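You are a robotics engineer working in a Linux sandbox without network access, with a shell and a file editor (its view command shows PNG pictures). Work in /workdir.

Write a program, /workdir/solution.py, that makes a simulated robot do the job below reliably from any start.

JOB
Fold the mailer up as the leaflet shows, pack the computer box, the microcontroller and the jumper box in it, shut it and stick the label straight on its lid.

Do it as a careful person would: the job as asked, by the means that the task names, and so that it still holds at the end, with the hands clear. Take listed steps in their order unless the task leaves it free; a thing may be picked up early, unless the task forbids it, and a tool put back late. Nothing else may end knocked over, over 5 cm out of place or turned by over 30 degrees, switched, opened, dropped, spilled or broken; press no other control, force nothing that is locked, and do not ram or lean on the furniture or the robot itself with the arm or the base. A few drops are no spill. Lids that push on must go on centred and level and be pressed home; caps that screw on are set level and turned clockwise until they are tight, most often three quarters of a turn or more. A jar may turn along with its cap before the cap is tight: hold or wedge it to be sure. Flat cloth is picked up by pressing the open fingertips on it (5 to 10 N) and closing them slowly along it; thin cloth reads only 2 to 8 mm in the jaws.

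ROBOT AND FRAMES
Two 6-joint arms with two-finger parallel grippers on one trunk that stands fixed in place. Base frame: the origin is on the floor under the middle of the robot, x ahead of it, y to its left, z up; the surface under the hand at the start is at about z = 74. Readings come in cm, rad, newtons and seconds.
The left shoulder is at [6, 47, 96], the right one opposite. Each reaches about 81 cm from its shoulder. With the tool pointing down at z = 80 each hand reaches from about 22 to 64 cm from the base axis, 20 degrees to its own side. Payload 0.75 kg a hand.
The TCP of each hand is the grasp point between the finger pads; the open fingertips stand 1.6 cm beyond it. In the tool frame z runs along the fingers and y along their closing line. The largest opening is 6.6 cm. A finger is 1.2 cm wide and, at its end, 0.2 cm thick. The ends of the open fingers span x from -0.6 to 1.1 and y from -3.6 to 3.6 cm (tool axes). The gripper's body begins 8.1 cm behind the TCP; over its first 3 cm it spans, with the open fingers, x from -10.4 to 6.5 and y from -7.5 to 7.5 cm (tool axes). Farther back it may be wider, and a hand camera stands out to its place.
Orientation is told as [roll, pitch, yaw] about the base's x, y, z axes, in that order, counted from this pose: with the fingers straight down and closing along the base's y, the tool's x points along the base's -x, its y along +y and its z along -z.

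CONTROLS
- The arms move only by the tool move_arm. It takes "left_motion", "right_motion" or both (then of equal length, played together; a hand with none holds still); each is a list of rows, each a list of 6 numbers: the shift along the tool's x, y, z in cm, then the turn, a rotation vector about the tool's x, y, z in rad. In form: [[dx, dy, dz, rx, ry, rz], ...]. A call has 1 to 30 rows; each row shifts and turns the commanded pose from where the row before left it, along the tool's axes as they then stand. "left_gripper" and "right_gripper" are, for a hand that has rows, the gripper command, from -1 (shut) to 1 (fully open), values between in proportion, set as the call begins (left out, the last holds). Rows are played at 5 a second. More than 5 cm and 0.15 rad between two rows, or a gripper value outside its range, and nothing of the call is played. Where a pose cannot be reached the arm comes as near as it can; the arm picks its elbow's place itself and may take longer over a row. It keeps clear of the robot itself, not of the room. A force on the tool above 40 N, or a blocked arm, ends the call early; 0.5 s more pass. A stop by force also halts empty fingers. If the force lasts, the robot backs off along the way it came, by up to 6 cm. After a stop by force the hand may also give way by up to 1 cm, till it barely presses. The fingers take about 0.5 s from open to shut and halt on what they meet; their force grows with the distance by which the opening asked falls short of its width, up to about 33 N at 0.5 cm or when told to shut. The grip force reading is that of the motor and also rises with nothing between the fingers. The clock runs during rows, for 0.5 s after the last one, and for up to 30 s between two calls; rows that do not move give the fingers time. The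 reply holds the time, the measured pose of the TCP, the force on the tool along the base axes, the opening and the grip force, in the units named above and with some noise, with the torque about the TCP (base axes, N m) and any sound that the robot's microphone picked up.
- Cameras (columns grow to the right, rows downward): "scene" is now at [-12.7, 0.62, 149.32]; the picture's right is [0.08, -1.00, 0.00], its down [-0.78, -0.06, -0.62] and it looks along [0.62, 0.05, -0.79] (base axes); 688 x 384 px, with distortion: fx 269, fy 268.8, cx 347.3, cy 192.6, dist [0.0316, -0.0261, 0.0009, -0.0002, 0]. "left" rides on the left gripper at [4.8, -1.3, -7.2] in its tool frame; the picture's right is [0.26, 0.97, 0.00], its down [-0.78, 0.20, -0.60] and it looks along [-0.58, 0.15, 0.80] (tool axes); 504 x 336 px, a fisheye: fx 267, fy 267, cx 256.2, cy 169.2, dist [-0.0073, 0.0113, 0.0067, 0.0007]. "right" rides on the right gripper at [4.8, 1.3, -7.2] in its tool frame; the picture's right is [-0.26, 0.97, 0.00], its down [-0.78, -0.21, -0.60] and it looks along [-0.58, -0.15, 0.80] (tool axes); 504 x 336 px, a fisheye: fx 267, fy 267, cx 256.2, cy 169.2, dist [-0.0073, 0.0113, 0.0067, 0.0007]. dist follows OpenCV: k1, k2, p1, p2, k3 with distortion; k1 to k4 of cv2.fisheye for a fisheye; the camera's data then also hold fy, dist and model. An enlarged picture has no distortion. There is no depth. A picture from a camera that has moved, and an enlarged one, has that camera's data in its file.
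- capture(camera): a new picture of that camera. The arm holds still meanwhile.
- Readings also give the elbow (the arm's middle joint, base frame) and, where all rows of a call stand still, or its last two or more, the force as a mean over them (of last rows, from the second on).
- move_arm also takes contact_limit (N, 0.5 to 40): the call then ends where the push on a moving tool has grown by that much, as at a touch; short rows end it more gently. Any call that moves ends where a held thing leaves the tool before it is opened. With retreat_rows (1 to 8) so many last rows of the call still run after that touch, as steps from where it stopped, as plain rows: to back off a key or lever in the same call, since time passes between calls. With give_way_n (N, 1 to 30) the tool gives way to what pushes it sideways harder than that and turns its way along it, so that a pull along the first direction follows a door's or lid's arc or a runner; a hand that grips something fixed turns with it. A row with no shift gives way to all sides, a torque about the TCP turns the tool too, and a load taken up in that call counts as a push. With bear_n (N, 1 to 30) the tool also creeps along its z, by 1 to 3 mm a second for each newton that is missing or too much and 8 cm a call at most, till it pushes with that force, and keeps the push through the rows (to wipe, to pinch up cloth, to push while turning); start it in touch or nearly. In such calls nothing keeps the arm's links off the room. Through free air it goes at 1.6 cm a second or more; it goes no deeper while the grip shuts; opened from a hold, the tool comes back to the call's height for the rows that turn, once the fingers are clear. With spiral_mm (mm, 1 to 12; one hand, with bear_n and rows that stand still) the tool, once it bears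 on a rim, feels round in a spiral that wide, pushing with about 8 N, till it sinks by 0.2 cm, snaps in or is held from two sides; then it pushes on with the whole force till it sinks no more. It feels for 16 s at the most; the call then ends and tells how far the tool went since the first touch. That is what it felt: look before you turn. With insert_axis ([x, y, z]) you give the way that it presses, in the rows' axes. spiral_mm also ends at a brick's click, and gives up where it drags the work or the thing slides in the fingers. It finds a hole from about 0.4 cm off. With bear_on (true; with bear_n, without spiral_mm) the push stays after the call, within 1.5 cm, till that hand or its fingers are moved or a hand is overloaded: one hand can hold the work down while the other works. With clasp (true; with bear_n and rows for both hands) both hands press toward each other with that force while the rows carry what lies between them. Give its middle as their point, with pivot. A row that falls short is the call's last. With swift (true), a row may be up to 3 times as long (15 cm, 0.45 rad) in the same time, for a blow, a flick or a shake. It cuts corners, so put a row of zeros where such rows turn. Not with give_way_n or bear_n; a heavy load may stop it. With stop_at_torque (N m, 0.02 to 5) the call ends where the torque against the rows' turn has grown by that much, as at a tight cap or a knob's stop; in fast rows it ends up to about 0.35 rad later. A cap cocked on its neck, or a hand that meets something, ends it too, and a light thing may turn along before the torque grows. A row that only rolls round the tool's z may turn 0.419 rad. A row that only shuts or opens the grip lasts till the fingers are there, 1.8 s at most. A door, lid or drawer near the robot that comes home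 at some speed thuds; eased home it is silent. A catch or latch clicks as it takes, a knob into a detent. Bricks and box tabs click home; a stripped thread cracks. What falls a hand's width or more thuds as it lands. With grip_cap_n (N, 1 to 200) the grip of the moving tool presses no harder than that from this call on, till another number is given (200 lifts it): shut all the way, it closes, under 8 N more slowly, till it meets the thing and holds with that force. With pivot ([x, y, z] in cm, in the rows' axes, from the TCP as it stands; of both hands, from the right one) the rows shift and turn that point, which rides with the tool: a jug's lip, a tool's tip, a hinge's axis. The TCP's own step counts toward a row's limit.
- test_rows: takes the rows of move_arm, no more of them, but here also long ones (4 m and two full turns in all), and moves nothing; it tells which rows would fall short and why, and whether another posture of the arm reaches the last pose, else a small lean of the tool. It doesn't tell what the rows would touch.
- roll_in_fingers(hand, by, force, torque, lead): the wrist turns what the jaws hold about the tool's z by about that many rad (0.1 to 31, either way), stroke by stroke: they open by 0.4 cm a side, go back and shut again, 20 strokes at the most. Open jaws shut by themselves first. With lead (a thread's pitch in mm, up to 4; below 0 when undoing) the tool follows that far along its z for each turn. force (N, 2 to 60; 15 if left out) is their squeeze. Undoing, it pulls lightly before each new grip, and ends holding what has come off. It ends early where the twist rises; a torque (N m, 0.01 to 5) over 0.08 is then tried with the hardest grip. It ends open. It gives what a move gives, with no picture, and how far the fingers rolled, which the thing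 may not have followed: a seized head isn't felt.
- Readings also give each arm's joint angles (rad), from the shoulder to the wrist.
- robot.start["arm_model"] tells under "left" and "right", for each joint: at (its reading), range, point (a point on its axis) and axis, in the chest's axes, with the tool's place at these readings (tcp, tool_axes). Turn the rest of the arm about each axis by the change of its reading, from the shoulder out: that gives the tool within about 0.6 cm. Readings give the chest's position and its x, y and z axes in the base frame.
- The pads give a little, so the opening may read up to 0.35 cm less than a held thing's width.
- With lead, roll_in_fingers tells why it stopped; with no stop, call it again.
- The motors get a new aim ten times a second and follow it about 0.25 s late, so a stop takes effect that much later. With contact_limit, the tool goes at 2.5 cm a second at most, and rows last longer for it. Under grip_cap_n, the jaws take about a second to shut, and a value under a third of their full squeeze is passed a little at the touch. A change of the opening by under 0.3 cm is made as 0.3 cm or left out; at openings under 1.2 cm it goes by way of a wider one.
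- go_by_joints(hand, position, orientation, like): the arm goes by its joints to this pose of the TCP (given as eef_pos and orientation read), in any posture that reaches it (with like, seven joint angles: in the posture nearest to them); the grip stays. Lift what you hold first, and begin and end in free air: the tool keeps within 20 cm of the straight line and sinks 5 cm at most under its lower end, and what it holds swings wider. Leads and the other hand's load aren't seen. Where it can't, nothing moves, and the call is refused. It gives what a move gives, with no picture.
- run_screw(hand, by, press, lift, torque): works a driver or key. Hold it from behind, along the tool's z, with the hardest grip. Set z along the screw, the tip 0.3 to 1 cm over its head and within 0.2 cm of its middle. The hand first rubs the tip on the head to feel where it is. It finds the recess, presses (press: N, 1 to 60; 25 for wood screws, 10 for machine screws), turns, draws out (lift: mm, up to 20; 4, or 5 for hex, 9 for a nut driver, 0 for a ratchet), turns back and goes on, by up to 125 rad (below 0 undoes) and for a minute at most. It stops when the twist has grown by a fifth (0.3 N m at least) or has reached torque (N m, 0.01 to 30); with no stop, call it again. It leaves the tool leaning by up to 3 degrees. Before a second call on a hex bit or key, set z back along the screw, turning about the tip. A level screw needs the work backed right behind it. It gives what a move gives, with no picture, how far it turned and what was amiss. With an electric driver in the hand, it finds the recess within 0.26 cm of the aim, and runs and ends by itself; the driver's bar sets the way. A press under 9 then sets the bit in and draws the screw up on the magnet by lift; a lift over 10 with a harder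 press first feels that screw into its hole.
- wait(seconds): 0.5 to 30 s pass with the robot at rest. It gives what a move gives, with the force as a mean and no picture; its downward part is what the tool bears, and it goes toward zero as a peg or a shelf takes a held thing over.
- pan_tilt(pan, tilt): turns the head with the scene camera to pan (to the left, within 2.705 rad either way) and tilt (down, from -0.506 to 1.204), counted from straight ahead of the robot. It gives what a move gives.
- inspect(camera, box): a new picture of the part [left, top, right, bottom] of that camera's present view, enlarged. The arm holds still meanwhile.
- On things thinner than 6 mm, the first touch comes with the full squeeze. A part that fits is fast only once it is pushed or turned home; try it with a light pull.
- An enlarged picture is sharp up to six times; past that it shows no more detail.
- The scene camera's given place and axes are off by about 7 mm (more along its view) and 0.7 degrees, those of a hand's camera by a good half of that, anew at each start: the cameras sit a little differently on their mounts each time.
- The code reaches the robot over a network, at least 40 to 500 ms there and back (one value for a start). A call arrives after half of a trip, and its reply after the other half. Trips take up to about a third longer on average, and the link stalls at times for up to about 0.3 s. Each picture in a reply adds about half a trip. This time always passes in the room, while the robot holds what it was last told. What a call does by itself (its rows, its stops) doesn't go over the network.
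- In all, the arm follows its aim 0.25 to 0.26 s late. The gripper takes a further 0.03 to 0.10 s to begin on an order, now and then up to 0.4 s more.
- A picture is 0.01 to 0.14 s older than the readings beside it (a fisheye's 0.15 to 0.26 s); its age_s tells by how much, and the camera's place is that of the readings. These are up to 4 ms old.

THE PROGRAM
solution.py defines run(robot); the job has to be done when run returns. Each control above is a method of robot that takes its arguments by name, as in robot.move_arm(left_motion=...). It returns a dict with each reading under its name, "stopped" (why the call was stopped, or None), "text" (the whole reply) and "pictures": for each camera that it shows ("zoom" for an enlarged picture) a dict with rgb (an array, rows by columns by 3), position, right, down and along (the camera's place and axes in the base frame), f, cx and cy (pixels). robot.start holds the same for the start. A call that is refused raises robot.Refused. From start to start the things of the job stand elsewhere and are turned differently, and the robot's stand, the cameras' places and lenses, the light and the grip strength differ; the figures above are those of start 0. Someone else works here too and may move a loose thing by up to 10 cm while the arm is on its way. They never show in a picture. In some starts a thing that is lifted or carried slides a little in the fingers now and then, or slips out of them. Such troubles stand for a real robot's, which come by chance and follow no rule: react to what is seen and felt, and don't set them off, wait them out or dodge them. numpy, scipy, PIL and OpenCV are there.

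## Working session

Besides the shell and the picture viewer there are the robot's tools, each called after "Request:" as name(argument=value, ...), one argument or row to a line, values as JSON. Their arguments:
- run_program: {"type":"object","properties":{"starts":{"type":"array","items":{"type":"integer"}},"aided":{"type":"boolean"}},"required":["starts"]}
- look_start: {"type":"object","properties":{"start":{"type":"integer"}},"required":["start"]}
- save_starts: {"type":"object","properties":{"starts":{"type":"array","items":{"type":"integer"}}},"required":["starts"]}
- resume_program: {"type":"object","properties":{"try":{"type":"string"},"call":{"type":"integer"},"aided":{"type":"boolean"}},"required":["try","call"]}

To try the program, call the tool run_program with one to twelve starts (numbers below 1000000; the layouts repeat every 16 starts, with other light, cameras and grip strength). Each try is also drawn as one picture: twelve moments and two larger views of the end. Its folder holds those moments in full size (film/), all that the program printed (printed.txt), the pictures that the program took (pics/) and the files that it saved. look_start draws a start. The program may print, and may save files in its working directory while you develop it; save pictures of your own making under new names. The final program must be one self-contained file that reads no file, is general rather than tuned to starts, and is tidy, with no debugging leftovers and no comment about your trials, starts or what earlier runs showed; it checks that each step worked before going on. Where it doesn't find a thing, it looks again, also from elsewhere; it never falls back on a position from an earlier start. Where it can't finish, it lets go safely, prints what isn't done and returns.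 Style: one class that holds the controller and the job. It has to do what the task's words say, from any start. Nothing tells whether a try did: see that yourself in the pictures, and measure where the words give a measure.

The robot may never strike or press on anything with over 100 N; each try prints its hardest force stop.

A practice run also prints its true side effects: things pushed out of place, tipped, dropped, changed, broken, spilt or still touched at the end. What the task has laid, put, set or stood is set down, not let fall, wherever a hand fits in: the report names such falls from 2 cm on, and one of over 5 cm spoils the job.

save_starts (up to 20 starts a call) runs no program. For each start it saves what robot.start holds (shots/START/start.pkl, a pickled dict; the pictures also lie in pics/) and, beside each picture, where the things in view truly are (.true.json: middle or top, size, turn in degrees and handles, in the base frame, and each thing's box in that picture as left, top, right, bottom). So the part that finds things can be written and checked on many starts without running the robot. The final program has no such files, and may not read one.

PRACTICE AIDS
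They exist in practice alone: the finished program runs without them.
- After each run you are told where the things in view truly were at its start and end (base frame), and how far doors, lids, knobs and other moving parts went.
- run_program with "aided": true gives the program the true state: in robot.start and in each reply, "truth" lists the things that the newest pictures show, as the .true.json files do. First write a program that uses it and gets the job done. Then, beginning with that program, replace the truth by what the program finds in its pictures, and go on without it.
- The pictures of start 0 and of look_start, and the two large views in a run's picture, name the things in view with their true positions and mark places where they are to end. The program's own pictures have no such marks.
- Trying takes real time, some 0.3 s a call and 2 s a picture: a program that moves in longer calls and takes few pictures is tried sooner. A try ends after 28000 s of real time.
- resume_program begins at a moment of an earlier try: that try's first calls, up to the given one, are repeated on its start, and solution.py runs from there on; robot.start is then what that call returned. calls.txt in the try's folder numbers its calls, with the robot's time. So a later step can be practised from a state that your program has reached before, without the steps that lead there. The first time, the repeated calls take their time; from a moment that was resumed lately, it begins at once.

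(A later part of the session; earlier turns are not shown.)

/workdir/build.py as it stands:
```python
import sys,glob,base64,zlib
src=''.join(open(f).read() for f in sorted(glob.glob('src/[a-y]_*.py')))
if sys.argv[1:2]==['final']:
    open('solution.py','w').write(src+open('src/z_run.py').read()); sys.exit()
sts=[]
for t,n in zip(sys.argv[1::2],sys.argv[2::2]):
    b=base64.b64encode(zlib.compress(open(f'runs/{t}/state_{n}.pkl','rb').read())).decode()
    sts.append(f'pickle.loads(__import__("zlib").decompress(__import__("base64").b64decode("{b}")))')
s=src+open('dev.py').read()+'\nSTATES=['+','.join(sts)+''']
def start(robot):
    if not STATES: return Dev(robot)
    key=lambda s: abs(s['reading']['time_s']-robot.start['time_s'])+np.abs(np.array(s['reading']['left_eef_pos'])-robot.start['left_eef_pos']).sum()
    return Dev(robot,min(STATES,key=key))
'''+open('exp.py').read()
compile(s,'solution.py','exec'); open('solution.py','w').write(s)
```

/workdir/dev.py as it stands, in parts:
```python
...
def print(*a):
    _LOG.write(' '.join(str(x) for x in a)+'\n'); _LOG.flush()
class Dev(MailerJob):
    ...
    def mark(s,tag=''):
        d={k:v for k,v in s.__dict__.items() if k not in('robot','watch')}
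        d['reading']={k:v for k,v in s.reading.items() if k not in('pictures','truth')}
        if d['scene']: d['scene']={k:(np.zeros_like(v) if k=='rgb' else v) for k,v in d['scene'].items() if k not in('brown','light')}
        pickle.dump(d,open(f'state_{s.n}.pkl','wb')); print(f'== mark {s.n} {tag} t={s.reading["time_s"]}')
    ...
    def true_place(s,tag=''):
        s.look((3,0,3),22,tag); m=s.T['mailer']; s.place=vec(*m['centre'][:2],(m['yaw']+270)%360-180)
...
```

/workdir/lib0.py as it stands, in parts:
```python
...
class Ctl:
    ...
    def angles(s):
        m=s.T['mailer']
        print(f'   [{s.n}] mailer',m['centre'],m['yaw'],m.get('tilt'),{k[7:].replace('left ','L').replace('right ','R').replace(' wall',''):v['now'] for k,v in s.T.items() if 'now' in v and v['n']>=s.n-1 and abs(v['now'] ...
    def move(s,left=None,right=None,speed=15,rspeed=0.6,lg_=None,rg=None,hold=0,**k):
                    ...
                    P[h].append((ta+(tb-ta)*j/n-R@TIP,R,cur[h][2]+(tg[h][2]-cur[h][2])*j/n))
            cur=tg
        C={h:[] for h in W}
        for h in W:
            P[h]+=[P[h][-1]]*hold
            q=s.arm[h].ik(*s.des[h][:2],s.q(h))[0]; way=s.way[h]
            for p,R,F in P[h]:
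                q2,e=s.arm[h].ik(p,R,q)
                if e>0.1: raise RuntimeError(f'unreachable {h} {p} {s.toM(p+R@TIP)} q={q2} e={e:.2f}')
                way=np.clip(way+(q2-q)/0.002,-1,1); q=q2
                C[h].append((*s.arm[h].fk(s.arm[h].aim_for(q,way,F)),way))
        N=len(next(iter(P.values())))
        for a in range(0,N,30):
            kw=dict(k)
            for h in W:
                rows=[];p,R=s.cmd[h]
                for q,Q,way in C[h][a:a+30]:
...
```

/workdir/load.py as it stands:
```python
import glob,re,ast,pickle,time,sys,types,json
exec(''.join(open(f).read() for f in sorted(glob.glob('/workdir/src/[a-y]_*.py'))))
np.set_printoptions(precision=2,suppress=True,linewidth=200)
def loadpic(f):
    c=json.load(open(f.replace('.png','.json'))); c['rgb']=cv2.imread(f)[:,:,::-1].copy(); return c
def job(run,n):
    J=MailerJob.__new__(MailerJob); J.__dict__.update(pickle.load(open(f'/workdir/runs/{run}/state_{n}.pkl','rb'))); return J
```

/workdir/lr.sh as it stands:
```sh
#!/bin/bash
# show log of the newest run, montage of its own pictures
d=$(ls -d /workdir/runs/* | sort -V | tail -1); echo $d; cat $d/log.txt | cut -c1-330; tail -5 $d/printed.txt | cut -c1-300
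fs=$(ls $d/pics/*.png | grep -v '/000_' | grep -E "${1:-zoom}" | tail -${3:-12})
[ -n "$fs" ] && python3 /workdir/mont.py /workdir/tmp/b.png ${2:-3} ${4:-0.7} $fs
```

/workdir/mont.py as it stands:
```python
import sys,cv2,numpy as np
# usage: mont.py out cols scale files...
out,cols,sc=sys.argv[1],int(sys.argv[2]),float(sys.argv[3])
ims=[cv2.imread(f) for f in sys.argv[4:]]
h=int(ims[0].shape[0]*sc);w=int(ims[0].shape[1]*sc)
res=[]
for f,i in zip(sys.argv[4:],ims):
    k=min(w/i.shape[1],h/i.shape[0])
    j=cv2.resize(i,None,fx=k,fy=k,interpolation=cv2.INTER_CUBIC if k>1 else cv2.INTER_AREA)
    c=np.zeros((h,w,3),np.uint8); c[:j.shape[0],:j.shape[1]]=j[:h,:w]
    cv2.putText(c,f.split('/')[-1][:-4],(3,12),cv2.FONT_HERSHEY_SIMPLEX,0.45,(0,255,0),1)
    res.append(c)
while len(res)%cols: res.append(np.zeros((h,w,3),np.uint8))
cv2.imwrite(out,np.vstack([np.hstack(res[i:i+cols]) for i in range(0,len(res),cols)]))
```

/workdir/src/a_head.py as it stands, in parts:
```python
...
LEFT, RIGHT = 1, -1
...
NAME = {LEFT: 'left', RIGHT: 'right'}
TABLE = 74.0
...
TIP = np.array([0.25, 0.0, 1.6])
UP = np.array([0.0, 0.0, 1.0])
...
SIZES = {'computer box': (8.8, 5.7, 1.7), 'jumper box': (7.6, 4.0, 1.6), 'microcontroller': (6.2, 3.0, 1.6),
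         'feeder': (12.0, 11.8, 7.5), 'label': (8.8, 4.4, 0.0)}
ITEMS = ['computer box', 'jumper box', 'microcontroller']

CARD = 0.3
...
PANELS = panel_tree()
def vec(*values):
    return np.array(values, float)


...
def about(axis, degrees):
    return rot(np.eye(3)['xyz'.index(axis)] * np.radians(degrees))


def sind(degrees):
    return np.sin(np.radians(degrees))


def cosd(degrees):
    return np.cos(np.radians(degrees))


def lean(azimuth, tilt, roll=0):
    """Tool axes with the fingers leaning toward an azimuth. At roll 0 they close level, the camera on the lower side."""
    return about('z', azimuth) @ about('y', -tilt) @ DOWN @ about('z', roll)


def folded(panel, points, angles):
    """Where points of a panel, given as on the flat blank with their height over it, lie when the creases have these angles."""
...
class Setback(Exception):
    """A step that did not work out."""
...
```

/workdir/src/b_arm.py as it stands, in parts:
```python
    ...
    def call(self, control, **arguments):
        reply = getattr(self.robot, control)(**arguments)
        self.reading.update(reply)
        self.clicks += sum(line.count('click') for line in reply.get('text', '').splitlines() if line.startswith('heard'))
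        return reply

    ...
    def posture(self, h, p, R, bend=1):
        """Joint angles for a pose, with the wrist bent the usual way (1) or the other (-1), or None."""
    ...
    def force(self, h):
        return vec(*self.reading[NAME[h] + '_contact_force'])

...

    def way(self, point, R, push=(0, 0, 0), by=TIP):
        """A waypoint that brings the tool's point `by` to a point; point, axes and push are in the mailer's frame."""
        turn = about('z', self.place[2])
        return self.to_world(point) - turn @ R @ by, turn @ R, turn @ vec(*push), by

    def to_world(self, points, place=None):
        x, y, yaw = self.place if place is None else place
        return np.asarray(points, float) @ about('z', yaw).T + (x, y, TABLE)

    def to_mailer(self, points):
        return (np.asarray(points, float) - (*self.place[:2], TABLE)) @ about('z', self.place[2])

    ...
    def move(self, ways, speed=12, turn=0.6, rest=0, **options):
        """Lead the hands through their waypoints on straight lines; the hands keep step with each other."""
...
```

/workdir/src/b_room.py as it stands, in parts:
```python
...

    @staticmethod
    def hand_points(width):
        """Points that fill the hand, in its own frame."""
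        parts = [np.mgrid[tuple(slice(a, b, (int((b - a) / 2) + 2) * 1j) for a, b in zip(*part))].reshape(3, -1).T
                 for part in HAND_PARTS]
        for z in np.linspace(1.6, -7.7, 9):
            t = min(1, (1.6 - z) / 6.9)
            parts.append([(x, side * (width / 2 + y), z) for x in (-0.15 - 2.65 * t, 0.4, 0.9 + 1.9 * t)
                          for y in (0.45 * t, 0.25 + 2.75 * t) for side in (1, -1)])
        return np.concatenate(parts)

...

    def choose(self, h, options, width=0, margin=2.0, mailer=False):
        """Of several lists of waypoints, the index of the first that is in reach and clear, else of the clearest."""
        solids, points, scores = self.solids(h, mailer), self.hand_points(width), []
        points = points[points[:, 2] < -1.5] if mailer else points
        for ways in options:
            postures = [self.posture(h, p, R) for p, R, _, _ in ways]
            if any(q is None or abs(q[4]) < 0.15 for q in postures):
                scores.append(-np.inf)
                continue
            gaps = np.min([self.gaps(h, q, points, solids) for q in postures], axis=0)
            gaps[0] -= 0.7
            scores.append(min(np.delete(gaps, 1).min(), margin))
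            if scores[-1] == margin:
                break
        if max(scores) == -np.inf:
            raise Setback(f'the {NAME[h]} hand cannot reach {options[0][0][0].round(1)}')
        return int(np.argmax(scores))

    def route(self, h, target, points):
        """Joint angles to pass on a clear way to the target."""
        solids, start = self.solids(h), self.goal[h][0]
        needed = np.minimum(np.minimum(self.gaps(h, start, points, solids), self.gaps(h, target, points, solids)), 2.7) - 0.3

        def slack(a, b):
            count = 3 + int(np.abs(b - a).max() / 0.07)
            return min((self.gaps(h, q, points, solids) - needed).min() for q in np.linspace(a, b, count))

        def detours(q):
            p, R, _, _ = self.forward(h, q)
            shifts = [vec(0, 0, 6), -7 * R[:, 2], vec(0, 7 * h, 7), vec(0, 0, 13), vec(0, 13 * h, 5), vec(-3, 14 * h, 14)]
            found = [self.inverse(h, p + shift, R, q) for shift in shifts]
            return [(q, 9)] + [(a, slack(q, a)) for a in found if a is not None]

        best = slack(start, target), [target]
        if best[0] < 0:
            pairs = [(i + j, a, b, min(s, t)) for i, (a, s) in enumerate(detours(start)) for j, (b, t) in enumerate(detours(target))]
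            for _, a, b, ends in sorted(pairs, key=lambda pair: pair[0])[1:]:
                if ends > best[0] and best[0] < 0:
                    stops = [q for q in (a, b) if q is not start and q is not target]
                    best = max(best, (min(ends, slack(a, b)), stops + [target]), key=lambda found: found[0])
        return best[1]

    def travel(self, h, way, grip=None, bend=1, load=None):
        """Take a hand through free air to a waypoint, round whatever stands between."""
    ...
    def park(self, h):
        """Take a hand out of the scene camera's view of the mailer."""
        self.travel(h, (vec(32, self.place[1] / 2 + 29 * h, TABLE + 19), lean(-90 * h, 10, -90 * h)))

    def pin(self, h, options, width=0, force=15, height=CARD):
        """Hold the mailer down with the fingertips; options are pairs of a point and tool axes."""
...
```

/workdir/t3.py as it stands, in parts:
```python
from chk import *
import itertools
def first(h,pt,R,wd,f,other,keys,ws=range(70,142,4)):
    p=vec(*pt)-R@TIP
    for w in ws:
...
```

View /workdir/runs/062_start3/pics/347_zoom.png

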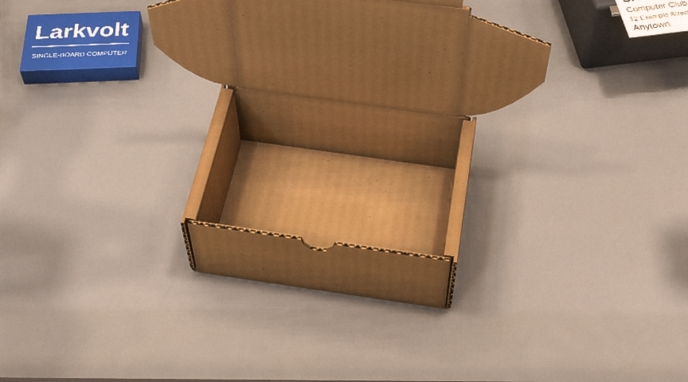

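View /workdir/start0/pics/000_scene.png

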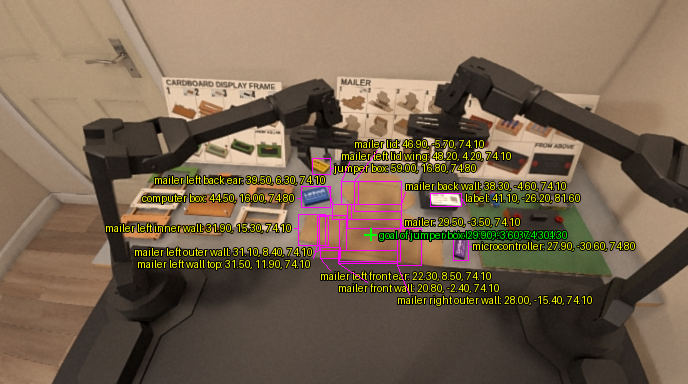

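```bash
cd /workdir
python3 - <<'E'
import re
s=open('src/b_arm.py').read()
s=s.replace('''    def way(self, point, R, push=(0, 0, 0), by=TIP):
        """A waypoint that brings the tool's point `by` to a point; point, axes and push are in the mailer's frame."""
        turn = about('z', self.place[2])
        return self.to_world(point) - turn @ R @ by, turn @ R, turn @ vec(*push), by
''','''    @staticmethod
    def spot(point, R, push=(0, 0, 0), by=TIP):
        """A waypoint that brings the tool's point `by` to a point and pushes with a force."""
        return point - R @ by, R, vec(*push), by

    def way(self, point, R, push=(0, 0, 0), by=TIP):
        """The same with point, axes and push in the mailer's frame."""
        turn = about('z', self.place[2])
        return self.spot(self.to_world(point), turn @ R, turn @ vec(*push), by)
''')
open('src/b_arm.py','w').write(s)
E
cat > src/g_pack.py <<'E'

    # ---- moving the goods ----

    def plan_carry(self, name, target):
        """The hand and the tool axes, in the thing's frame, that can take a thing and set it down at a target (x, y, z, yaw)."""
        x, y, z, yaw = self.things[name]
        others = self.things.pop(name)
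        best = -np.inf, None
        for h in (LEFT, RIGHT) if y > self.place[1] else (RIGHT, LEFT):
            grips = [(flip, about('x', side) @ lean(0, tilt, 180)) for side in (0, 7, -7) for tilt in (16, 22, 27) for flip in (0, 180)]
            for flip, R in grips:
                ways = [self.spot(vec(*pose[:2], pose[2] + up), about('z', pose[3]) @ R)
                        for pose in ((x, y, z, yaw + flip), target) for up in (GRIP_HEIGHT, 8)]
                score = self.clearance(h, ways, SIZES[name][1] + 0.8, True)
                if score > best[0]:
                    best = score, (h, flip, R)
                if score > 0.2:
                    self.things[name] = others
                    return best[1]
        self.things[name] = others
        if best[1] is None:
            raise Setback(f'the {name} is out of reach')
        return best[1]

    def carry(self, name, target):
        """Take a thing by its long sides and set it down with the middle of its underside and its length as in target."""
        h, flip, R = self.plan_carry(name, target)
        size = vec(*SIZES[name])

        def at(pose, up, force=0):
            return self.spot(vec(*pose[:2], pose[2] + GRIP_HEIGHT + up), about('z', pose[3]) @ R, -force * UP)

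        source = self.things[name] + (0, 0, 0, flip)
        self.travel(h, at(source, 5), min(6.6, size[1] + 2))
        self.move({h: [at(source, 2), at(source, 0)]}, speed=6, rest=1)
        self.move({h: at(source, 0)}, rest=4, grip={h: 0}, grip_cap_n=22)
        del self.things[name]
        self.move({h: at(source, 4)}, speed=6, carrying=True)
        load = (np.mgrid[-1:1:5j, -1:1:3j, -1:1:2j].reshape(3, -1).T * size / 2 + (size[2] / 2 - GRIP_HEIGHT) * UP) @ R + TIP
        self.travel(h, at(target, 8), load=load)
        self.move({h: [at(target, 1), at(target, 0.3)]}, speed=5, carrying=True)
        self.move({h: at(target, 0, 1)}, speed=2, rest=1, carrying=True)
        self.move({h: at(target, 0)}, rest=2, grip={h: size[1] + 0.6}, grip_cap_n=200)
        self.move({h: [at(target, 2), at(target, 8)]}, speed=8)
        self.things[name] = target
        return h

    def pack(self, name):
        x, y, z = SLOTS[name]
        return self.carry(name, vec(*self.to_world((x, y, z)), self.place[2]))
E
python3 - <<'E'
s=open('/workdir/src/b_room.py').read()
a=s.index('    def choose('); b=s.index('    def route(')
s=s[:a]+'''    def clearance(self, h, ways, width=0, mailer=False):
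        """How far the hand, but for its fingertips, keeps from everything at these waypoints; -inf if one is out of reach."""
        postures = [self.posture(h, p, R) for p, R, _, _ in ways]
        if any(q is None or abs(q[4]) < 0.15 for q in postures):
            return -np.inf
        solids, points = self.solids(h, mailer), self.hand_points(width)
        gaps = np.min([self.gaps(h, q, points[points[:, 2] < -1.5] if mailer else points, solids) for q in postures], axis=0)
        gaps[0] -= 0.7
        return np.delete(gaps, 1).min()

    def choose(self, h, options, width=0, margin=2.0, mailer=False):
        """Of several lists of waypoints, the index of the first that is in reach and clear, else of the clearest."""
        scores = []
        for ways in options:
            scores.append(self.clearance(h, ways, width, mailer))
            if scores[-1] >= margin:
                break
        if max(scores) == -np.inf:
            raise Setback(f'the {NAME[h]} hand cannot reach {options[0][0][0].round(1)}')
        return int(np.argmax(scores))

'''+s[b:]
open('/workdir/src/b_room.py','w').write(s)
s=open('/workdir/src/a_head.py').read()
s=s.replace("ITEMS = ['computer box', 'jumper box', 'microcontroller']\n","SLOTS = {'computer box': (0.4, 1.9, 0.3), 'microcontroller': (0.4, -3.4, 0.3), 'jumper box': (0.4, 1.5, 2.0)}\nITEMS = list(SLOTS)\nGRIP_HEIGHT = 0.6\n")
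open('/workdir/src/a_head.py','w').write(s)
E
cat > t8.py <<'E'
from load import *
import pickle
def truth(i):
    t=json.load(open(f'shots/{i}/pics/000_scene.true.json')); t=t['things'] if isinstance(t,dict) else t
    return {a['name']:a for a in t}
def setup(J,i):
    T=truth(i); J.things={}
    for k in ITEMS+['label']:
        if k in T: a=T[k]; J.things[k]=vec(*a['centre'][:2],a['foot_top_z'][0],a['yaw'])
    x,y,z,yaw=J.things['label']; yaw=yaw%180-90; J.things['feeder']=vec(x+6*cosd(yaw),y+6*sind(yaw),TABLE,yaw)
    return T
if __name__=='__main__':
  J=job('062_start3',294); print(J.angles,J.things)
  for i in range(16):
    T=setup(J,i); f=J.things['feeder']; J.place=vec(33.3,np.clip(f[1]+6+19,-4,6),-5); out=[]
    for k in ITEMS:
        if k not in J.things: out.append(k+' unseen'); continue
        t=time.time(); tg=vec(*J.to_world(SLOTS[k]),J.place[2])
        try:
            h,flip,R=J.plan_carry(k,tg); src=J.things.pop(k)
            cl=J.clearance(h,[J.spot(vec(*tg[:2],tg[2]+up),about('z',tg[3])@R) for up in (.6,8)],SIZES[k][1]+.8,True)
            out.append(f'{k[:4]} {src[[0,1,3]].round(0)} h{h} f{flip} z{R[:,2].round(2)} c{cl:.1f} {time.time()-t:.1f}s')
        except Setback as e: out.append(f'{e} {J.things[k]}')
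        J.things[k]=tg
    print(i,*out,sep=' | ')
E
python3 t8.py
```

```text
{('wall', 1): 88, ('wall', -1): 88, ('ear', 1, 1): 90, ('ear', -1, 1): 90, ('outer', 1): 90, ('top', 1): 90, ('inner', 1): 90, ('ear', 1, -1): 90, ('ear', -1, -1): 90, ('top', -1): 90, ('inner', -1): 90, ('outer', -1): 90} {'computer box': array([ 49.2,  21.6,  74. , -86. ]), 'jumper box': array([ 62.8,  24.2,  74. , -38. ]), 'microcontroller': array([ 29.3, -25.9,  74. ,   1. ]), 'label': array([ 47.9, -23.3,  81.5, -80. ]), 'feeder': array([ 53.81, -22.26,  74.  ,  10.  ])}
0 | comp [ 44.  16. -68.] h1 f0 z[ 0.28  0.12 -0.95] c0.9 0.1s | micr [ 28. -31. -17.] h-1 f180 z[ 0.28 -0.12 -0.95] c0.7 0.2s | jump [  59.   17. -118.] h1 f0 z[ 0.28  0.12 -0.95] c1.8 0.0s
1 | comp [ 50.  10. -82.] h1 f0 z[ 0.28  0.12 -0.95] c0.9 0.1s | micr [ 40. -34. -27.] h-1 f0 z[ 0.28 -0.12 -0.95] c0.7 0.2s | jump [61. 14.  8.] h1 f0 z[ 0.37  0.   -0.93] c0.9 0.0s
2 | comp [ 45.  27. -83.] h1 f0 z[ 0.28  0.12 -0.95] c0.9 0.1s | micr [ 23. -21.  33.] h-1 f180 z[ 0.28 -0.12 -0.95] c0.7 0.1s | jump [ 55.  32. -22.] h1 f180 z[ 0.28  0.   -0.96] c1.8 0.0s
3 | comp [ 49.  22. -86.] h1 f0 z[ 0.28  0.12 -0.95] c0.9 0.1s | micr [ 29. -26.   1.] h-1 f180 z[ 0.28 -0.12 -0.95] c0.7 0.1s | jump [ 63.  24. -38.] h1 f0 z[ 0.28  0.   -0.96] c1.8 0.0s
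4 | comp [ 45.  26. -96.] h1 f0 z[ 0.28  0.12 -0.95] c0.9 0.1s | micr [ 36. -12. -26.] h-1 f180 z[ 0.28 -0.12 -0.95] c0.7 0.2s | jump [  57.   28. -155.] h1 f0 z[ 0.28  0.   -0.96] c1.8 0.0s
5 | comp [  46.   26. -110.] h1 f0 z[ 0.28  0.12 -0.95] c0.9 0.1s | micr [ 32. -18. 122.] h-1 f0 z[ 0.28 -0.12 -0.95] c0.7 0.2s | jump [ 56.  22. 139.] h1 f180 z[ 0.28  0.   -0.96] c1.8 0.0s
6 | comp [ 49.  23. -92.] h1 f0 z[ 0.28  0.12 -0.95] c0.9 0.1s | micr [ 37. -20. 127.] h-1 f0 z[ 0.28 -0.12 -0.95] c0.7 0.2s | jump [ 59.  25. -96.] h1 f0 z[ 0.28  0.   -0.96] c1.8 0.0s
7 | comp [ 43.  26. -76.] h1 f0 z[ 0.28  0.12 -0.95] c0.9 0.1s | micr [ 33. -22.   1.] h-1 f0 z[ 0.28 -0.12 -0.95] c0.7 0.2s | jump [  55.   26. -138.] h1 f0 z[ 0.28  0.   -0.96] c1.8 0.0s
8 | comp [ 48.  14. -77.] h1 f0 z[ 0.28  0.12 -0.95] c0.9 0.1s | micr [ 25. -29.  91.] h-1 f180 z[ 0.28 -0.12 -0.95] c0.7 0.4s | jump [ 62.  22. -94.] h1 f0 z[ 0.28  0.   -0.96] c1.8 0.0s
9 | comp [ 52.  26. -31.] h1 f180 z[ 0.28  0.12 -0.95] c0.9 0.1s | micr [ 42. -12.  -8.] h-1 f180 z[ 0.28 -0.12 -0.95] c0.7 0.4s | jump [66. 31. -8.] h1 f0 z[ 0.28  0.   -0.96] c1.8 0.0s
10 | comp [ 60.  32. -79.] h1 f0 z[ 0.28  0.12 -0.95] c0.9 0.1s | micr [ 28. -20. -22.] h-1 f180 z[ 0.28 -0.12 -0.95] c0.7 0.2s | jump [ 58.   8. 130.] h1 f180 z[ 0.28  0.   -0.96] c1.8 0.0s
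11 | comp [ 45.  26. -83.] h1 f0 z[ 0.28  0.12 -0.95] c0.9 0.1s | micr [ 35. -14. -20.] h-1 f0 z[ 0.28 -0.12 -0.95] c0.7 0.2s | jump [  57.   28. -104.] h1 f0 z[ 0.28  0.   -0.96] c1.8 0.0s
12 | comp [  44.   11. -100.] h1 f0 z[ 0.28  0.12 -0.95] c0.9 0.1s | micr [ 32. -36.  -4.] h-1 f0 z[ 0.28 -0.12 -0.95] c0.7 0.2s | jump [  57.    8. -175.] h1 f180 z[ 0.37  0.   -0.93] c0.9 0.0s
13 | comp [ 52.  26. -92.] h1 f0 z[ 0.28  0.12 -0.95] c0.9 0.1s | micr [ 39. -14.  17.] h-1 f0 z[ 0.28 -0.12 -0.95] c0.7 0.2s | jump [ 61.  32. -67.] h1 f0 z[ 0.28  0.   -0.96] c1.8 0.0s
14 | comp [ 43.  32. -84.] h1 f0 z[ 0.28  0.12 -0.95] c0.9 0.1s | micr [ 25. -15. 156.] h-1 f0 z[ 0.28 -0.12 -0.95] c0.7 0.2s | jump [ 59.  36. 134.] h1 f180 z[ 0.28  0.   -0.96] c1.8 0.0s
15 | comp [ 48.  21. -79.] h1 f0 z[ 0.28  0.12 -0.95] c0.9 0.1s | micr [ 40. -26. 164.] h-1 f0 z[ 0.28 -0.12 -0.95] c0.7 0.2s | jump [  59.   23. -145.] h1 f180 z[ 0.28  0.   -0.96] c1.8 0.0s
```

```bash
cd /workdir; cat > src/g_pack.py <<'E'

    # ---- moving the goods ----

    def plan_carry(self, name, source, target, side):
        """The hand, the half turn and the tilt with which a thing can be taken at source and set down at target."""
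        best = -np.inf, None
        for h in (LEFT, RIGHT) if source[1] > self.place[1] else (RIGHT, LEFT):
            for tilt, flip in itertools.product((16, 22, 27), (0, 180)):
                take, put = ([self.holding(pose, up, tilt, turn) for up in (0, 7)]
                             for pose, turn in ((source + (0, 0, 0, flip), 0), (target, side)))
                score = min(self.clearance(h, take, 6.6, True), self.clearance(h, put, SIZES[name][1] + 0.6, True) + 1.5)
                best = max(best, (score, (h, flip, tilt)), key=lambda option: option[0])
                if score > 1.2:
                    return best[1]
        if best[1] is None:
            raise Setback(f'the {name} is out of reach')
        return best[1]

    def holding(self, pose, up, tilt, side=0, force=0):
        """A waypoint that has a thing between the fingers whose underside is `up` above a pose (x, y, z, yaw)."""
        R = about('z', pose[3]) @ about('x', side) @ lean(0, tilt, 180)
        return self.spot(pose[:3] + (GRIP_HEIGHT + up) * UP, R, -force * UP)

    def carry(self, name, target, side=0):
        """Take a thing by its long sides and set it down at a pose, tipped sideways if the hand needs the room."""
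        size, source = vec(*SIZES[name]), self.things.pop(name)
        h, flip, tilt = self.plan_carry(name, source, target, side)
        source, edge = source + (0, 0, 0, flip), abs(sind(side)) * size[1] / 2

        def take(up):
            return self.holding(source, up, tilt)

        def put(up, force=0):
            return self.holding(target, up + edge, tilt, side, force)

        self.travel(h, take(5), min(6.6, size[1] + 2))
        self.move({h: [take(2), take(0)]}, speed=6, rest=1)
        self.move({h: take(0)}, rest=4, grip={h: 0}, grip_cap_n=22)
        self.move({h: take(4)}, speed=6, carrying=True)
        corners = np.mgrid[-1:1:5j, -1:1:3j, 0:2:2j].reshape(3, -1).T * size / 2 - GRIP_HEIGHT * UP
        self.travel(h, put(8), load=corners @ lean(0, tilt, 180) + TIP)
        self.move({h: [put(1), put(0.3)]}, speed=5, carrying=True)
        self.move({h: put(0, 1)}, speed=2, rest=1, carrying=True)
        self.move({h: put(0)}, rest=2, grip={h: size[1] + 0.6}, grip_cap_n=200)
        self.move({h: [put(2), put(8)]}, speed=8)
        self.things[name] = target
        return h

    def pack(self, name):
        x, y, z, side = SLOTS[name]
        return self.carry(name, vec(*self.to_world((x, y, z)), self.place[2]), side)
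E
cat > src/h_shut.py <<'E'

    # ---- shutting ----

    def hold_goods(self, h):
        """Hold the packed mailer down through the box that lies on top."""
        x, y, z, _ = SLOTS['jumper box']
        options = [((x - 1, y), lean(-azimuth * h, tilt, roll * h))
                   for azimuth, tilt, roll in ((65, 35, -90), (50, 35, -90), (80, 35, -90), (50, 30, -130), (30, 25, -150))]
        self.pin(h, options, 0, 17, z + SIZES['jumper box'][2])

    def crease_tuck(self):
        """Take the tuck from the side and bend it over, no farther than it has to go later: its spring holds the lid."""
        def at(angle, inset=0):
            point = folded('tuck', (26.8, 5.2 + inset, CARD / 2), {**self.angles, 'tuck': angle})
            return self.way(point, about('y', -angle) @ lean(-90, 62, 0), by=vec(0.35, 0, 1.5))

        self.travel(LEFT, at(0, 5), 4)
        self.move({LEFT: at(0)}, speed=7)
        self.move({LEFT: at(0)}, rest=4, grip={LEFT: 0}, grip_cap_n=25)
        self.move({LEFT: [at(angle) for angle in np.linspace(0, 112, 9)]}, rest=2)
        self.move({LEFT: [at(angle) for angle in (95, 75, 56)]})
        self.move({LEFT: at(56)}, rest=1, grip={LEFT: 2.5}, grip_cap_n=200)
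        self.move({LEFT: at(56, 6)}, speed=10)
        self.angles['tuck'] = 55

    def fold_wing(self, h):
        """Push a wing in, so far that it springs back to square."""
        panel = 'wing', h

        def at(angle, force=1, gap=0.2, reach=4.0):
            def point(gap, angle):
                return folded(panel, (16.6, (7.64 + reach) * h, -gap), {**self.angles, panel: angle})

            lead = angle + np.interp(angle, [90, 140], [0, 22])
            push = force * np.interp(angle, [0, 20, 60, 125, 152], [0, 2, 2.5, 3, 5.5]) * (point(0, lead) - point(1, lead))
            return self.way(point(gap, angle), lean(-90 * h, 68, -90 * h), push, vec(-0.15, 0, 1.6))

        self.travel(h, at(0, 0, 3, 9), 0)
        self.move({h: at(0, 0, 3)})
        self.move({h: [at(angle) for angle in np.linspace(0, 152, 12)]}, speed=6, rest=1)
        self.call('wait', seconds=10)
        self.move({h: [at(angle, 0) for angle in (125, 100, 80)] + [at(80, 0, 4)]}, speed=10)
        self.angles[panel] = 90
E
python3 - <<'E'
s=open('/workdir/src/a_head.py').read()
s=s.replace("SLOTS = {'computer box': (0.4, 1.9, 0.3), 'microcontroller': (0.4, -3.4, 0.3), 'jumper box': (0.4, 1.5, 2.0)}","SLOTS = {'computer box': (0.4, 2.2, 0.3, 6), 'microcontroller': (0.4, -3.6, 0.3, -6), 'jumper box': (0.4, 1.8, 2.0, 0)}")
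s=s.replace("import re\n","import itertools\nimport re\n")
open('/workdir/src/a_head.py','w').write(s)
E
cat > exp.py <<'E'
@guarded
def run(c):
    c.watch=('carry',)
    for k in ITEMS:
        h=c.pack(k); c.park(h); c.true_place(); print(k,c.to_mailer(c.T[k]['centre']),c.T[k]['yaw']-c.place[2],c.T[k]['tilt'])
    c.mark('packed')
E
python3 build.py 062_start3 294
cat > t9.py <<'E'
from load import *
J=job('062_start3',294); J.place=vec(33.3,1,-5); J.things={}
def names(J,h):
    return ['deck','table','leaf']+list(J.things)+list(map(str,PANELS))+['o']*12
def rep(J,h,way,w,tag='',tips=False):
    q=J.posture(h,*way[:2])
    if q is None: print(tag,'unreachable'); return
    P=J.hand_points(w); P=P if tips else P[P[:,2]<-1.5]
    g=J.gaps(h,q,P,J.solids(h)); N=names(J,h)
    print(tag,q.round(1),[(N[i],round(g[i],1)) for i in np.argsort(g)[:3]]); return q
if __name__=='__main__':
  J.angles.update({'tuck':55,('wing',1):90})
  for h in (-1,1):
    for a,t,r in ((65, 35, -90), (50, 35, -90), (80, 35, -90), (50, 30, -130), (30, 25, -150)):
        rep(J,h,J.way((-.6,1.8,3.9),lean(-a*h,t,r*h)),0,f'pin {h} {a,t,r}')
  J.angles.pop(('wing',1))
  J.goal[-1]=J.posture(-1,*J.way((-.6,1.8,3.9),lean(65,35,90))[:2]),0
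  for a in (0,30,60,90,112):
    J.angles['tuck']=a
    rep(J,1,J.way(folded('tuck',(26.8,5.2,.15),J.angles),about('y',-a)@lean(-90,62,0),by=vec(.35,0,1.5)),.3,f'tuck {a}')
  J.angles['tuck']=55
  for a in (0,40,80,120,152):
    J.angles['wing',1]=a
    rep(J,1,J.way(folded(('wing',1),(16.6,11.64,-.2),J.angles),lean(-90,68,-90),by=vec(-.15,0,1.6)),0,f'wing {a}')
E
python3 t9.py
```

```text
pin -1 (65, 35, -90) [ 1.1  0.6  1.7 -0.1  0.2  1.7] [("('wing', -1)", np.float64(-0.1)), ('lid', np.float64(0.3)), ("('top', -1)", np.float64(0.6))]
pin -1 (50, 35, -90) [ 1.2  0.7  1.7 -0.7  0.3  2.6] [("('top', -1)", np.float64(0.7)), ("('wall', -1)", np.float64(0.7)), ("('outer', -1)", np.float64(0.8))]
pin -1 (80, 35, -90) [1.  0.7 1.7 0.7 0.3 0.7] [('tuck', np.float64(-0.0)), ("('wing', -1)", np.float64(0.0)), ('lid', np.float64(0.1))]
pin -1 (50, 30, -130) unreachable
pin -1 (30, 25, -150) [ 1.2  0.7  1.4 -0.5  0.7 -2.6] [("('wall', -1)", np.float64(0.9)), ('tuck', np.float64(3.0)), ('lid', np.float64(3.0))]
pin 1 (65, 35, -90) [1.  0.5 1.9 1.  0.2 0.4] [("('wing', 1)", np.float64(-0.1)), ("('top', 1)", np.float64(0.7)), ("('inner', 1)", np.float64(0.8))]
pin 1 (50, 35, -90) [ 1.   0.5  1.9 -0.5  0.1  2.2] [("('wall', -1)", np.float64(0.7)), ("('top', 1)", np.float64(0.8)), ("('inner', 1)", np.float64(0.8))]
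pin 1 (80, 35, -90) [0.9 0.6 1.8 1.  0.4 0.1] [("('wing', 1)", np.float64(-0.1)), ('lid', np.float64(0.1)), ("('top', 1)", np.float64(0.8))]
pin 1 (50, 30, -130) [ 1.   0.5  1.9 -0.2  0.2  2.5] [("('wing', 1)", np.float64(0.0)), ("('top', 1)", np.float64(1.3)), ("('inner', 1)", np.float64(1.4))]
pin 1 (30, 25, -150) [ 1.1  0.6  1.7 -0.5  0.5 -2.8] [("('wing', 1)", np.float64(-0.1)), ("('wall', -1)", np.float64(0.9)), ("('inner', 1)", np.float64(2.6))]
tuck 0 [ 0.6  0.4  1.7  1.3  0.9 -1.9] [('tuck', np.float64(1.0)), ("('wing', 1)", np.float64(4.0)), ('lid', np.float64(4.2))]
tuck 30 [ 0.7  0.3  2.   1.8  0.7 -2.8] [('tuck', np.float64(1.0)), ("('wing', 1)", np.float64(3.9)), ('lid', np.float64(4.2))]
tuck 60 [0.7 0.3 2.2 2.5 0.8 2.4] [('tuck', np.float64(1.0)), ("('wing', 1)", np.float64(3.8)), ('lid', np.float64(4.1))]
tuck 90 [0.8 0.5 2.3 2.7 1.2 1.7] [('tuck', np.float64(1.0)), ("('wing', 1)", np.float64(3.7)), ('lid', np.float64(4.0))]
tuck 112 [0.8 0.7 2.2 2.7 1.5 1.3] [('tuck', np.float64(1.0)), ("('outer', 1)", np.float64(2.7)), ("('top', 1)", np.float64(2.8))]
wing 0 [ 0.4  0.6  1.9  1.6  1.1 -0.9] [("('wing', 1)", np.float64(1.3)), ('lid', np.float64(6.6)), ('table', np.float64(7.5))]
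wing 40 [ 0.4  0.5  2.   1.6  1.1 -1. ] [("('wing', 1)", np.float64(1.7)), ('lid', np.float64(6.0)), ('tuck', np.float64(7.3))]
wing 80 [ 0.5  0.5  2.   1.7  1.  -1. ] [("('wing', 1)", np.float64(2.7)), ('lid', np.float64(4.4)), ("('top', 1)", np.float64(5.7))]
wing 120 [ 0.6  0.6  2.   1.7  1.  -0.9] [("('wing', 1)", np.float64(1.8)), ('lid', np.float64(2.4)), ('tuck', np.float64(3.9))]
wing 152 [ 0.6  0.6  1.9  1.7  1.  -0.9] [("('wing', 1)", np.float64(0.3)), ('lid', np.float64(0.4)), ('tuck', np.float64(2.2))]
```

Request:
resume_program(
  try="062_start3",
  call=294,
  aided=true,
)

```text
start 3: the program ran to its end; ended at 594 s after 59 calls; force stops 0; side effects: none; picture: runs/063_start3/film.png
truly, at the start (base frame, cm): mailer middle [34.5, -0.3, 74.1], turned -94.0 degrees; computer box middle [49.2, 21.6, 74.8], turned -86.0 degrees; mailer inside top [34.9, -0.3, 74.3], turned -94.0 degrees; microcontroller middle [29.3, -25.9, 74.8], turned 1.0 degrees; jumper box middle [62.8, 24.2, 74.8], turned -38.0 degrees; label middle [47.9, -23.3, 81.6], turned -80.0 degrees; mailer left wall top middle [35.7, 15.2, 74.1], turned to 0.0 degrees (shut 90.0, open 0.0); mailer left outer wall middle [35.4, 11.7, 74.1], turned to -0.0 degrees (shut 90.0, open 0.0); mailer left inner wall middle [35.9, 18.6, 74.1], turned to 0.0 degrees (shut 90.0, open 0.0); mailer left back ear middle [44.0, 10.0, 74.1], turned to 0.0 degrees (shut 90.0, open 0.0); mailer left front ear middle [26.7, 11.4, 74.1], turned to -0.0 degrees (shut 90.0, open 0.0); mailer right inner wall middle [33.1, -19.1, 74.1], turned to 0.0 degrees (shut 90.0, open 0.0); mailer right wall top middle [33.4, -15.7, 74.1], turned to 0.0 degrees (shut 90.0, open 0.0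); mailer right outer wall middle [33.6, -12.2, 74.1], turned to -0.0 degrees (shut 90.0, open 0.0); mailer left lid wing middle [52.7, 8.4, 74.1], turned to 0.0 degrees (shut 90.0, open 0.0); mailer back wall middle [43.3, -0.9, 74.1], turned to -0.0 degrees (shut 90.0, open 0.0)
truly, at the end (base frame, cm): mailer middle [34.2, 1.7, 74.1], turned -99.0 degrees; computer box middle [35.1, 3.8, 75.1], turned -9.0 degrees; mailer inside top [34.6, 1.6, 74.3], turned -99.0 degrees; microcontroller middle [33.6, -2.2, 75.1], turned 171.0 degrees; jumper box middle [35.5, 3.7, 76.8], turned -8.0 degrees; label middle [47.9, -23.3, 81.6], turned -80.0 degrees; white frame sheet middle [38.5, 37.0, 75.4], turned -92.0 degrees; mailer right lid wing middle [38.5, -9.1, 86.0], turned to -1.0 degrees (shut 90.0, open 0.0); mailer left lid wing middle [41.0, 10.7, 86.0], turned to 11.7 degrees (shut 90.0, open 0.0); sheet rest middle [44.0, 37.0, 74.6], turned -90.0 degrees; mailer left wall top middle [35.5, 10.1, 80.4], turned to 92.3 degrees (shut 90.0, open 0.0); mailer left front ear middle [32.4, 10.6, 77.1], turned to 89.5 degrees (shut 90.0, open 0.0); mailer right wall top middle [32.9, -6.7, 80.5], turned to 87.7 degrees (shut 90.0, open 0.0); mailer left outer wall middle [35.6, 10.4, 77.3], turned to 89.6 degrees (shut 90.0, open 0.0); mailer left inner wall middle [35.4, 9.7, 77.3], turned to 87.1 degrees (shut 90.0, open 0.0); brass thumb nut middle [33.5, 49.2, 75.4], turned 90.0 degrees
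truly, parts that move: mailer left wall top turns from 90 (shut) to 0 (open) degrees: 0 at the start, 0 to 92.3 on the way, 92.3 at the end; mailer left outer wall turns from 90 (shut) to 0 (open) degrees: -0 at the start, -0 to 89.6 on the way, 89.6 at the end; mailer left inner wall turns from 90 (shut) to 0 (open) degrees: 0 at the start, 0 to 87.1 on the way, 87.1 at the end; mailer left back ear turns from 90 (shut) to 0 (open) degrees: 0 at the start, 0 to 89.5 on the way, 89.5 at the end; mailer left front ear turns from 90 (shut) to 0 (open) degrees: -0 at the start, -0 to 89.5 on the way, 89.5 at the end; mailer right inner wall turns from 90 (shut) to 0 (open) degrees: 0 at the start, 0 to 110.1 on the way, 91.6 at the end; mailer right wall top turns from 90 (shut) to 0 (open) degrees: 0 at the start, 0 to 99.4 on the way, 87.7 at the end; mailer right outer wall turns from 90 (shut) to 0 (open) degrees: -0 at the start, -0 to 90.4 on the way, 89.6 at the end
```

```bash
cd /workdir; ./lr.sh zoom 4 24 0.5
```

```text
/workdir/runs/063_start3
[296] carry:941 | l tip[11.9 22.3  0.6] d[0.3 0.3 0. ] F[ 0. -1.  2.] w6.6
       M [34.2, 1.7] -9.0  {}
[298] carry:942 | l tip[11.9 22.4  0.4] d[ 0.3  0.3 -0.2] F[-0.  0.  4.] w5.6
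       M [34.2, 1.7] -9.0  {}
[300] carry:943 | l tip[11.8 22.4  4.6] d[ 0.2  0.4 -0. ] F[-0. -0. -4.] w5.6
       M [34.2, 1.7] -9.0  {}
[304] carry:946 | l tip[0.3 2.2 1.4] d[-0.1  0.  -0.1] F[ 1. -1.  1.] w5.6
       M [34.2, 1.7] -9.0  {}
[306] carry:947 | l tip[0.3 2.2 1. ] d[-0.1  0.  -0.2] F[ 0. -0.  2.] w5.6
       M [34.2, 1.7] -9.0  {}
[308] carry:948 | l tip[0.2 2.4 0.9] d[-0.1  0.2 -0.3] F[-1.  2.  2.] w6.32
       M [34.2, 1.7] -9.0  {}
[310] carry:949 | l tip[0.4 2.2 9.3] d[0.  0.  0.1] F[ 0. -0. -3.] w6.32
       M [34.2, 1.7] -9.0  {}
       M [34.2, 1.7] -9.0  {}
computer box [0.56 2.21 1.1 ] 0.0 0
[315] carry:941 | r tip[ -0.4 -28.    0.6] d[ 0.1 -0.  -0. ] F[ 0. -0.  2.] w5.04
       M [34.2, 1.7] -9.0  {}
[317] carry:942 | r tip[ -0.5 -28.    0.5] d[ 0.   0.1 -0.1] F[-1. -1.  3.] w2.88
       M [34.2, 1.7] -9.0  {}
[319] carry:943 | r tip[ -0.6 -28.1   4.6] d[-0.1 -0.1 -0. ] F[ 0. -0. -3.] w2.88
       M [34.2, 1.7] -9.0  {}
[323] carry:946 | r tip[ 0.5 -3.7  1.3] d[ 0.1 -0.1 -0.1] F[-0. -1.  2.] w2.88
       M [34.2, 1.7] -9.0  {}
[325] carry:947 | r tip[ 0.4 -3.7  0.8] d[-0.  -0.1 -0.3] F[0. 0. 1.] w2.88
       M [34.2, 1.7] -9.0  {}
[327] carry:948 | r tip[ 0.4 -3.8  0.7] d[-0.  -0.2 -0.4] F[-0. -1. -0.] w3.56
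       M [34.2, 1.7] -9.0  {}
[329] carry:949 | r tip[ 0.3 -3.4  9.1] d[-0.1  0.2  0.1] F[ 1.  0. -3.] w3.56
       M [34.2, 1.7] -9.0  {}
       M [34.2, 1.7] -9.0  {}
microcontroller [ 0.02 -3.95  1.1 ] 180.0 0
[335] carry:941 | l tip[24.5 26.3  0.5] d[-0.3 -0.4 -0.1] F[-1. -0.  2.] w6.0
       M [34.2, 1.7] -9.0  {}
[337] carry:942 | l tip[24.6 26.2  0.6] d[-0.2 -0.4 -0. ] F[-1.  1.  3.] w3.84
       M [34.2, 1.7] -9.0  {}
[339] carry:943 | l tip[24.6 26.3  4.8] d[-0.2 -0.4  0.2] F[ 0. -0. -3.] w3.84
       M [34.2, 1.7] -9.0  {}
[344] carry:946 | l tip[0.6 2.1 2.7] d[ 0.3  0.2 -0.2] F[ 0. -1.  1.] w3.84
       M [34.2, 1.7] -9.0  {}
[346] carry:947 | l tip[0.6 2.2 2.4] d[ 0.3  0.4 -0.2] F[-2.  5.  7.] w3.84
       M [34.2, 1.7] -9.0  {}
[348] carry:948 | l tip[0.5 2.4 2.1] d[ 0.2  0.5 -0.5] F[-2.  4.  2.] w4.56
       M [34.2, 1.7] -9.0  {}
[350] carry:949 | l tip[ 0.7  2.  10.4] d[ 0.3  0.1 -0.2] F[-0. -1. -2.] w4.56
       M [34.2, 1.7] -9.0  {}
       M [34.2, 1.7] -9.0  {}
jumper box [0.97 2.18 2.8 ] 1.0 0
== mark 353 packed t=593.9
```

```bash
cd /workdir; cat > t10.py <<'E'
from t9 import *
J.angles.update({'tuck':112,('wing',1):90,('wing',-1):90})
for h in (-1,1):
    for x,a,t,r in ((-2.2,0,25,180),(-2.2,0,20,180),(-2.2,15,22,180),(-1.8,0,28,180),(-2.2,30,22,180),(-2.2,30,22,150),(-2.2,30,22,-150)):
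        rep(J,h,J.way((x,1.8,3.9),lean(-a*h,t,r*h)),0,f'pin {h} {x,a,t,r}')
J.angles={**J.angles,('wing',1):0,('wing',-1):0}
J.goal[-1]=J.posture(-1,*J.way((-2.2,1.8,3.9),lean(0,24,180))[:2]),0
J.reading['right_grip_width']=0
for a in (0,60,90,112):
    J.angles['tuck']=a
    rep(J,1,J.way(folded('tuck',(26.8,5.2,.15),J.angles),about('y',-a)@lean(-90,62,0),by=vec(.35,0,1.5)),.3,f'tuck {a}')
J.angles['tuck']=55
for a in (40,80,120):
    J.angles['wing',1]=a
    rep(J,1,J.way(folded(('wing',1),(16.6,11.64,-.2),J.angles),lean(-90,68,-90),by=vec(-.15,0,1.6)),0,f'wing {a}')
E
sed -i 's/round(g\[i\],1)/round(float(g[i]),1)/' t9.py; python3 t10.py
```

```text
pin -1 (-2.2, 0, 25, 180) [ 1.3  0.9  1.2 -0.5  1.1 -1.5] [("('wall', -1)", 0.5), ('deck', 0.7), ('tuck', 1.7)]
pin -1 (-2.2, 0, 20, 180) [ 1.2  0.9  1.2 -0.4  1.1 -1.6] [("('wall', -1)", 0.7), ('tuck', 0.9), ('deck', 2.0)]
pin -1 (-2.2, 15, 22, 180) [ 1.2  0.8  1.3 -0.4  0.9 -1.8] [("('wall', -1)", 0.3), ('tuck', 0.6), ('deck', 1.5)]
pin -1 (-1.8, 0, 28, 180) [ 1.3  0.9  1.2 -0.6  1.  -1.5] [('deck', -0.1), ("('wall', -1)", 0.5), ('tuck', 1.8)]
pin -1 (-2.2, 30, 22, 180) [ 1.2  0.7  1.4 -0.4  0.7 -2.1] [('tuck', 0.2), ("('wall', -1)", 0.2), ('deck', 1.5)]
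pin -1 (-2.2, 30, 22, 150) [ 1.2  0.7  1.4 -0.4  0.8 -1.6] [("('wall', -1)", 0.7), ('tuck', 0.7), ('deck', 1.5)]
pin -1 (-2.2, 30, 22, -150) [ 1.2  0.7  1.4 -0.4  0.7 -2.6] [('tuck', 0.0), ("('wall', -1)", 0.3), ("('wing', -1)", 1.4)]
pin 1 (-2.2, 0, 25, 180) [ 1.2  0.6  1.6 -0.6  0.8 -1.6] [("('wall', -1)", 0.5), ('deck', 0.7), ('tuck', 1.7)]
pin 1 (-2.2, 0, 20, 180) [ 1.2  0.7  1.6 -0.4  0.8 -1.8] [("('wall', -1)", 0.7), ('tuck', 0.9), ('deck', 2.0)]
pin 1 (-2.2, 15, 22, 180) [ 1.2  0.6  1.7 -0.5  0.6 -2. ] [("('wall', -1)", 0.3), ('tuck', 0.6), ('deck', 1.5)]
pin 1 (-1.8, 0, 28, 180) [ 1.2  0.7  1.6 -0.7  0.8 -1.5] [('deck', -0.1), ("('wall', -1)", 0.5), ('tuck', 1.8)]
pin 1 (-2.2, 30, 22, 180) [ 1.1  0.6  1.7 -0.4  0.5 -2.3] [('tuck', 0.2), ("('wall', -1)", 0.2), ('deck', 1.5)]
pin 1 (-2.2, 30, 22, 150) [ 1.1  0.6  1.7 -0.4  0.5 -1.8] [("('wall', -1)", 0.7), ('tuck', 0.7), ("('wing', 1)", 1.0)]
pin 1 (-2.2, 30, 22, -150) [ 1.1  0.6  1.7 -0.4  0.5 -2.8] [('tuck', 0.0), ("('wing', 1)", 0.0), ("('wall', -1)", 0.3)]
tuck 0 [ 0.6  0.4  1.7  1.3  0.9 -1.9] [('tuck', 1.0), ("('wing', 1)", 4.0), ('lid', 4.2)]
tuck 60 [0.7 0.3 2.2 2.5 0.8 2.4] [('tuck', 1.0), ('o', 3.1), ("('wing', 1)", 3.8)]
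tuck 90 [0.8 0.5 2.3 2.7 1.2 1.7] [('tuck', 1.0), ('o', 1.4), ('o', 2.8)]
tuck 112 [0.8 0.7 2.2 2.7 1.5 1.3] [('tuck', 1.0), ('o', 1.7), ("('outer', 1)", 2.7)]
wing 40 [ 0.4  0.5  2.   1.6  1.1 -1. ] [("('wing', 1)", 1.7), ('lid', 6.0), ('tuck', 7.3)]
wing 80 [ 0.5  0.5  2.   1.7  1.  -1. ] [("('wing', 1)", 2.7), ('lid', 4.4), ('o', 5.0)]
wing 120 [ 0.6  0.6  2.   1.7  1.  -0.9] [("('wing', 1)", 1.8), ('lid', 2.4), ('tuck', 3.9)]
```

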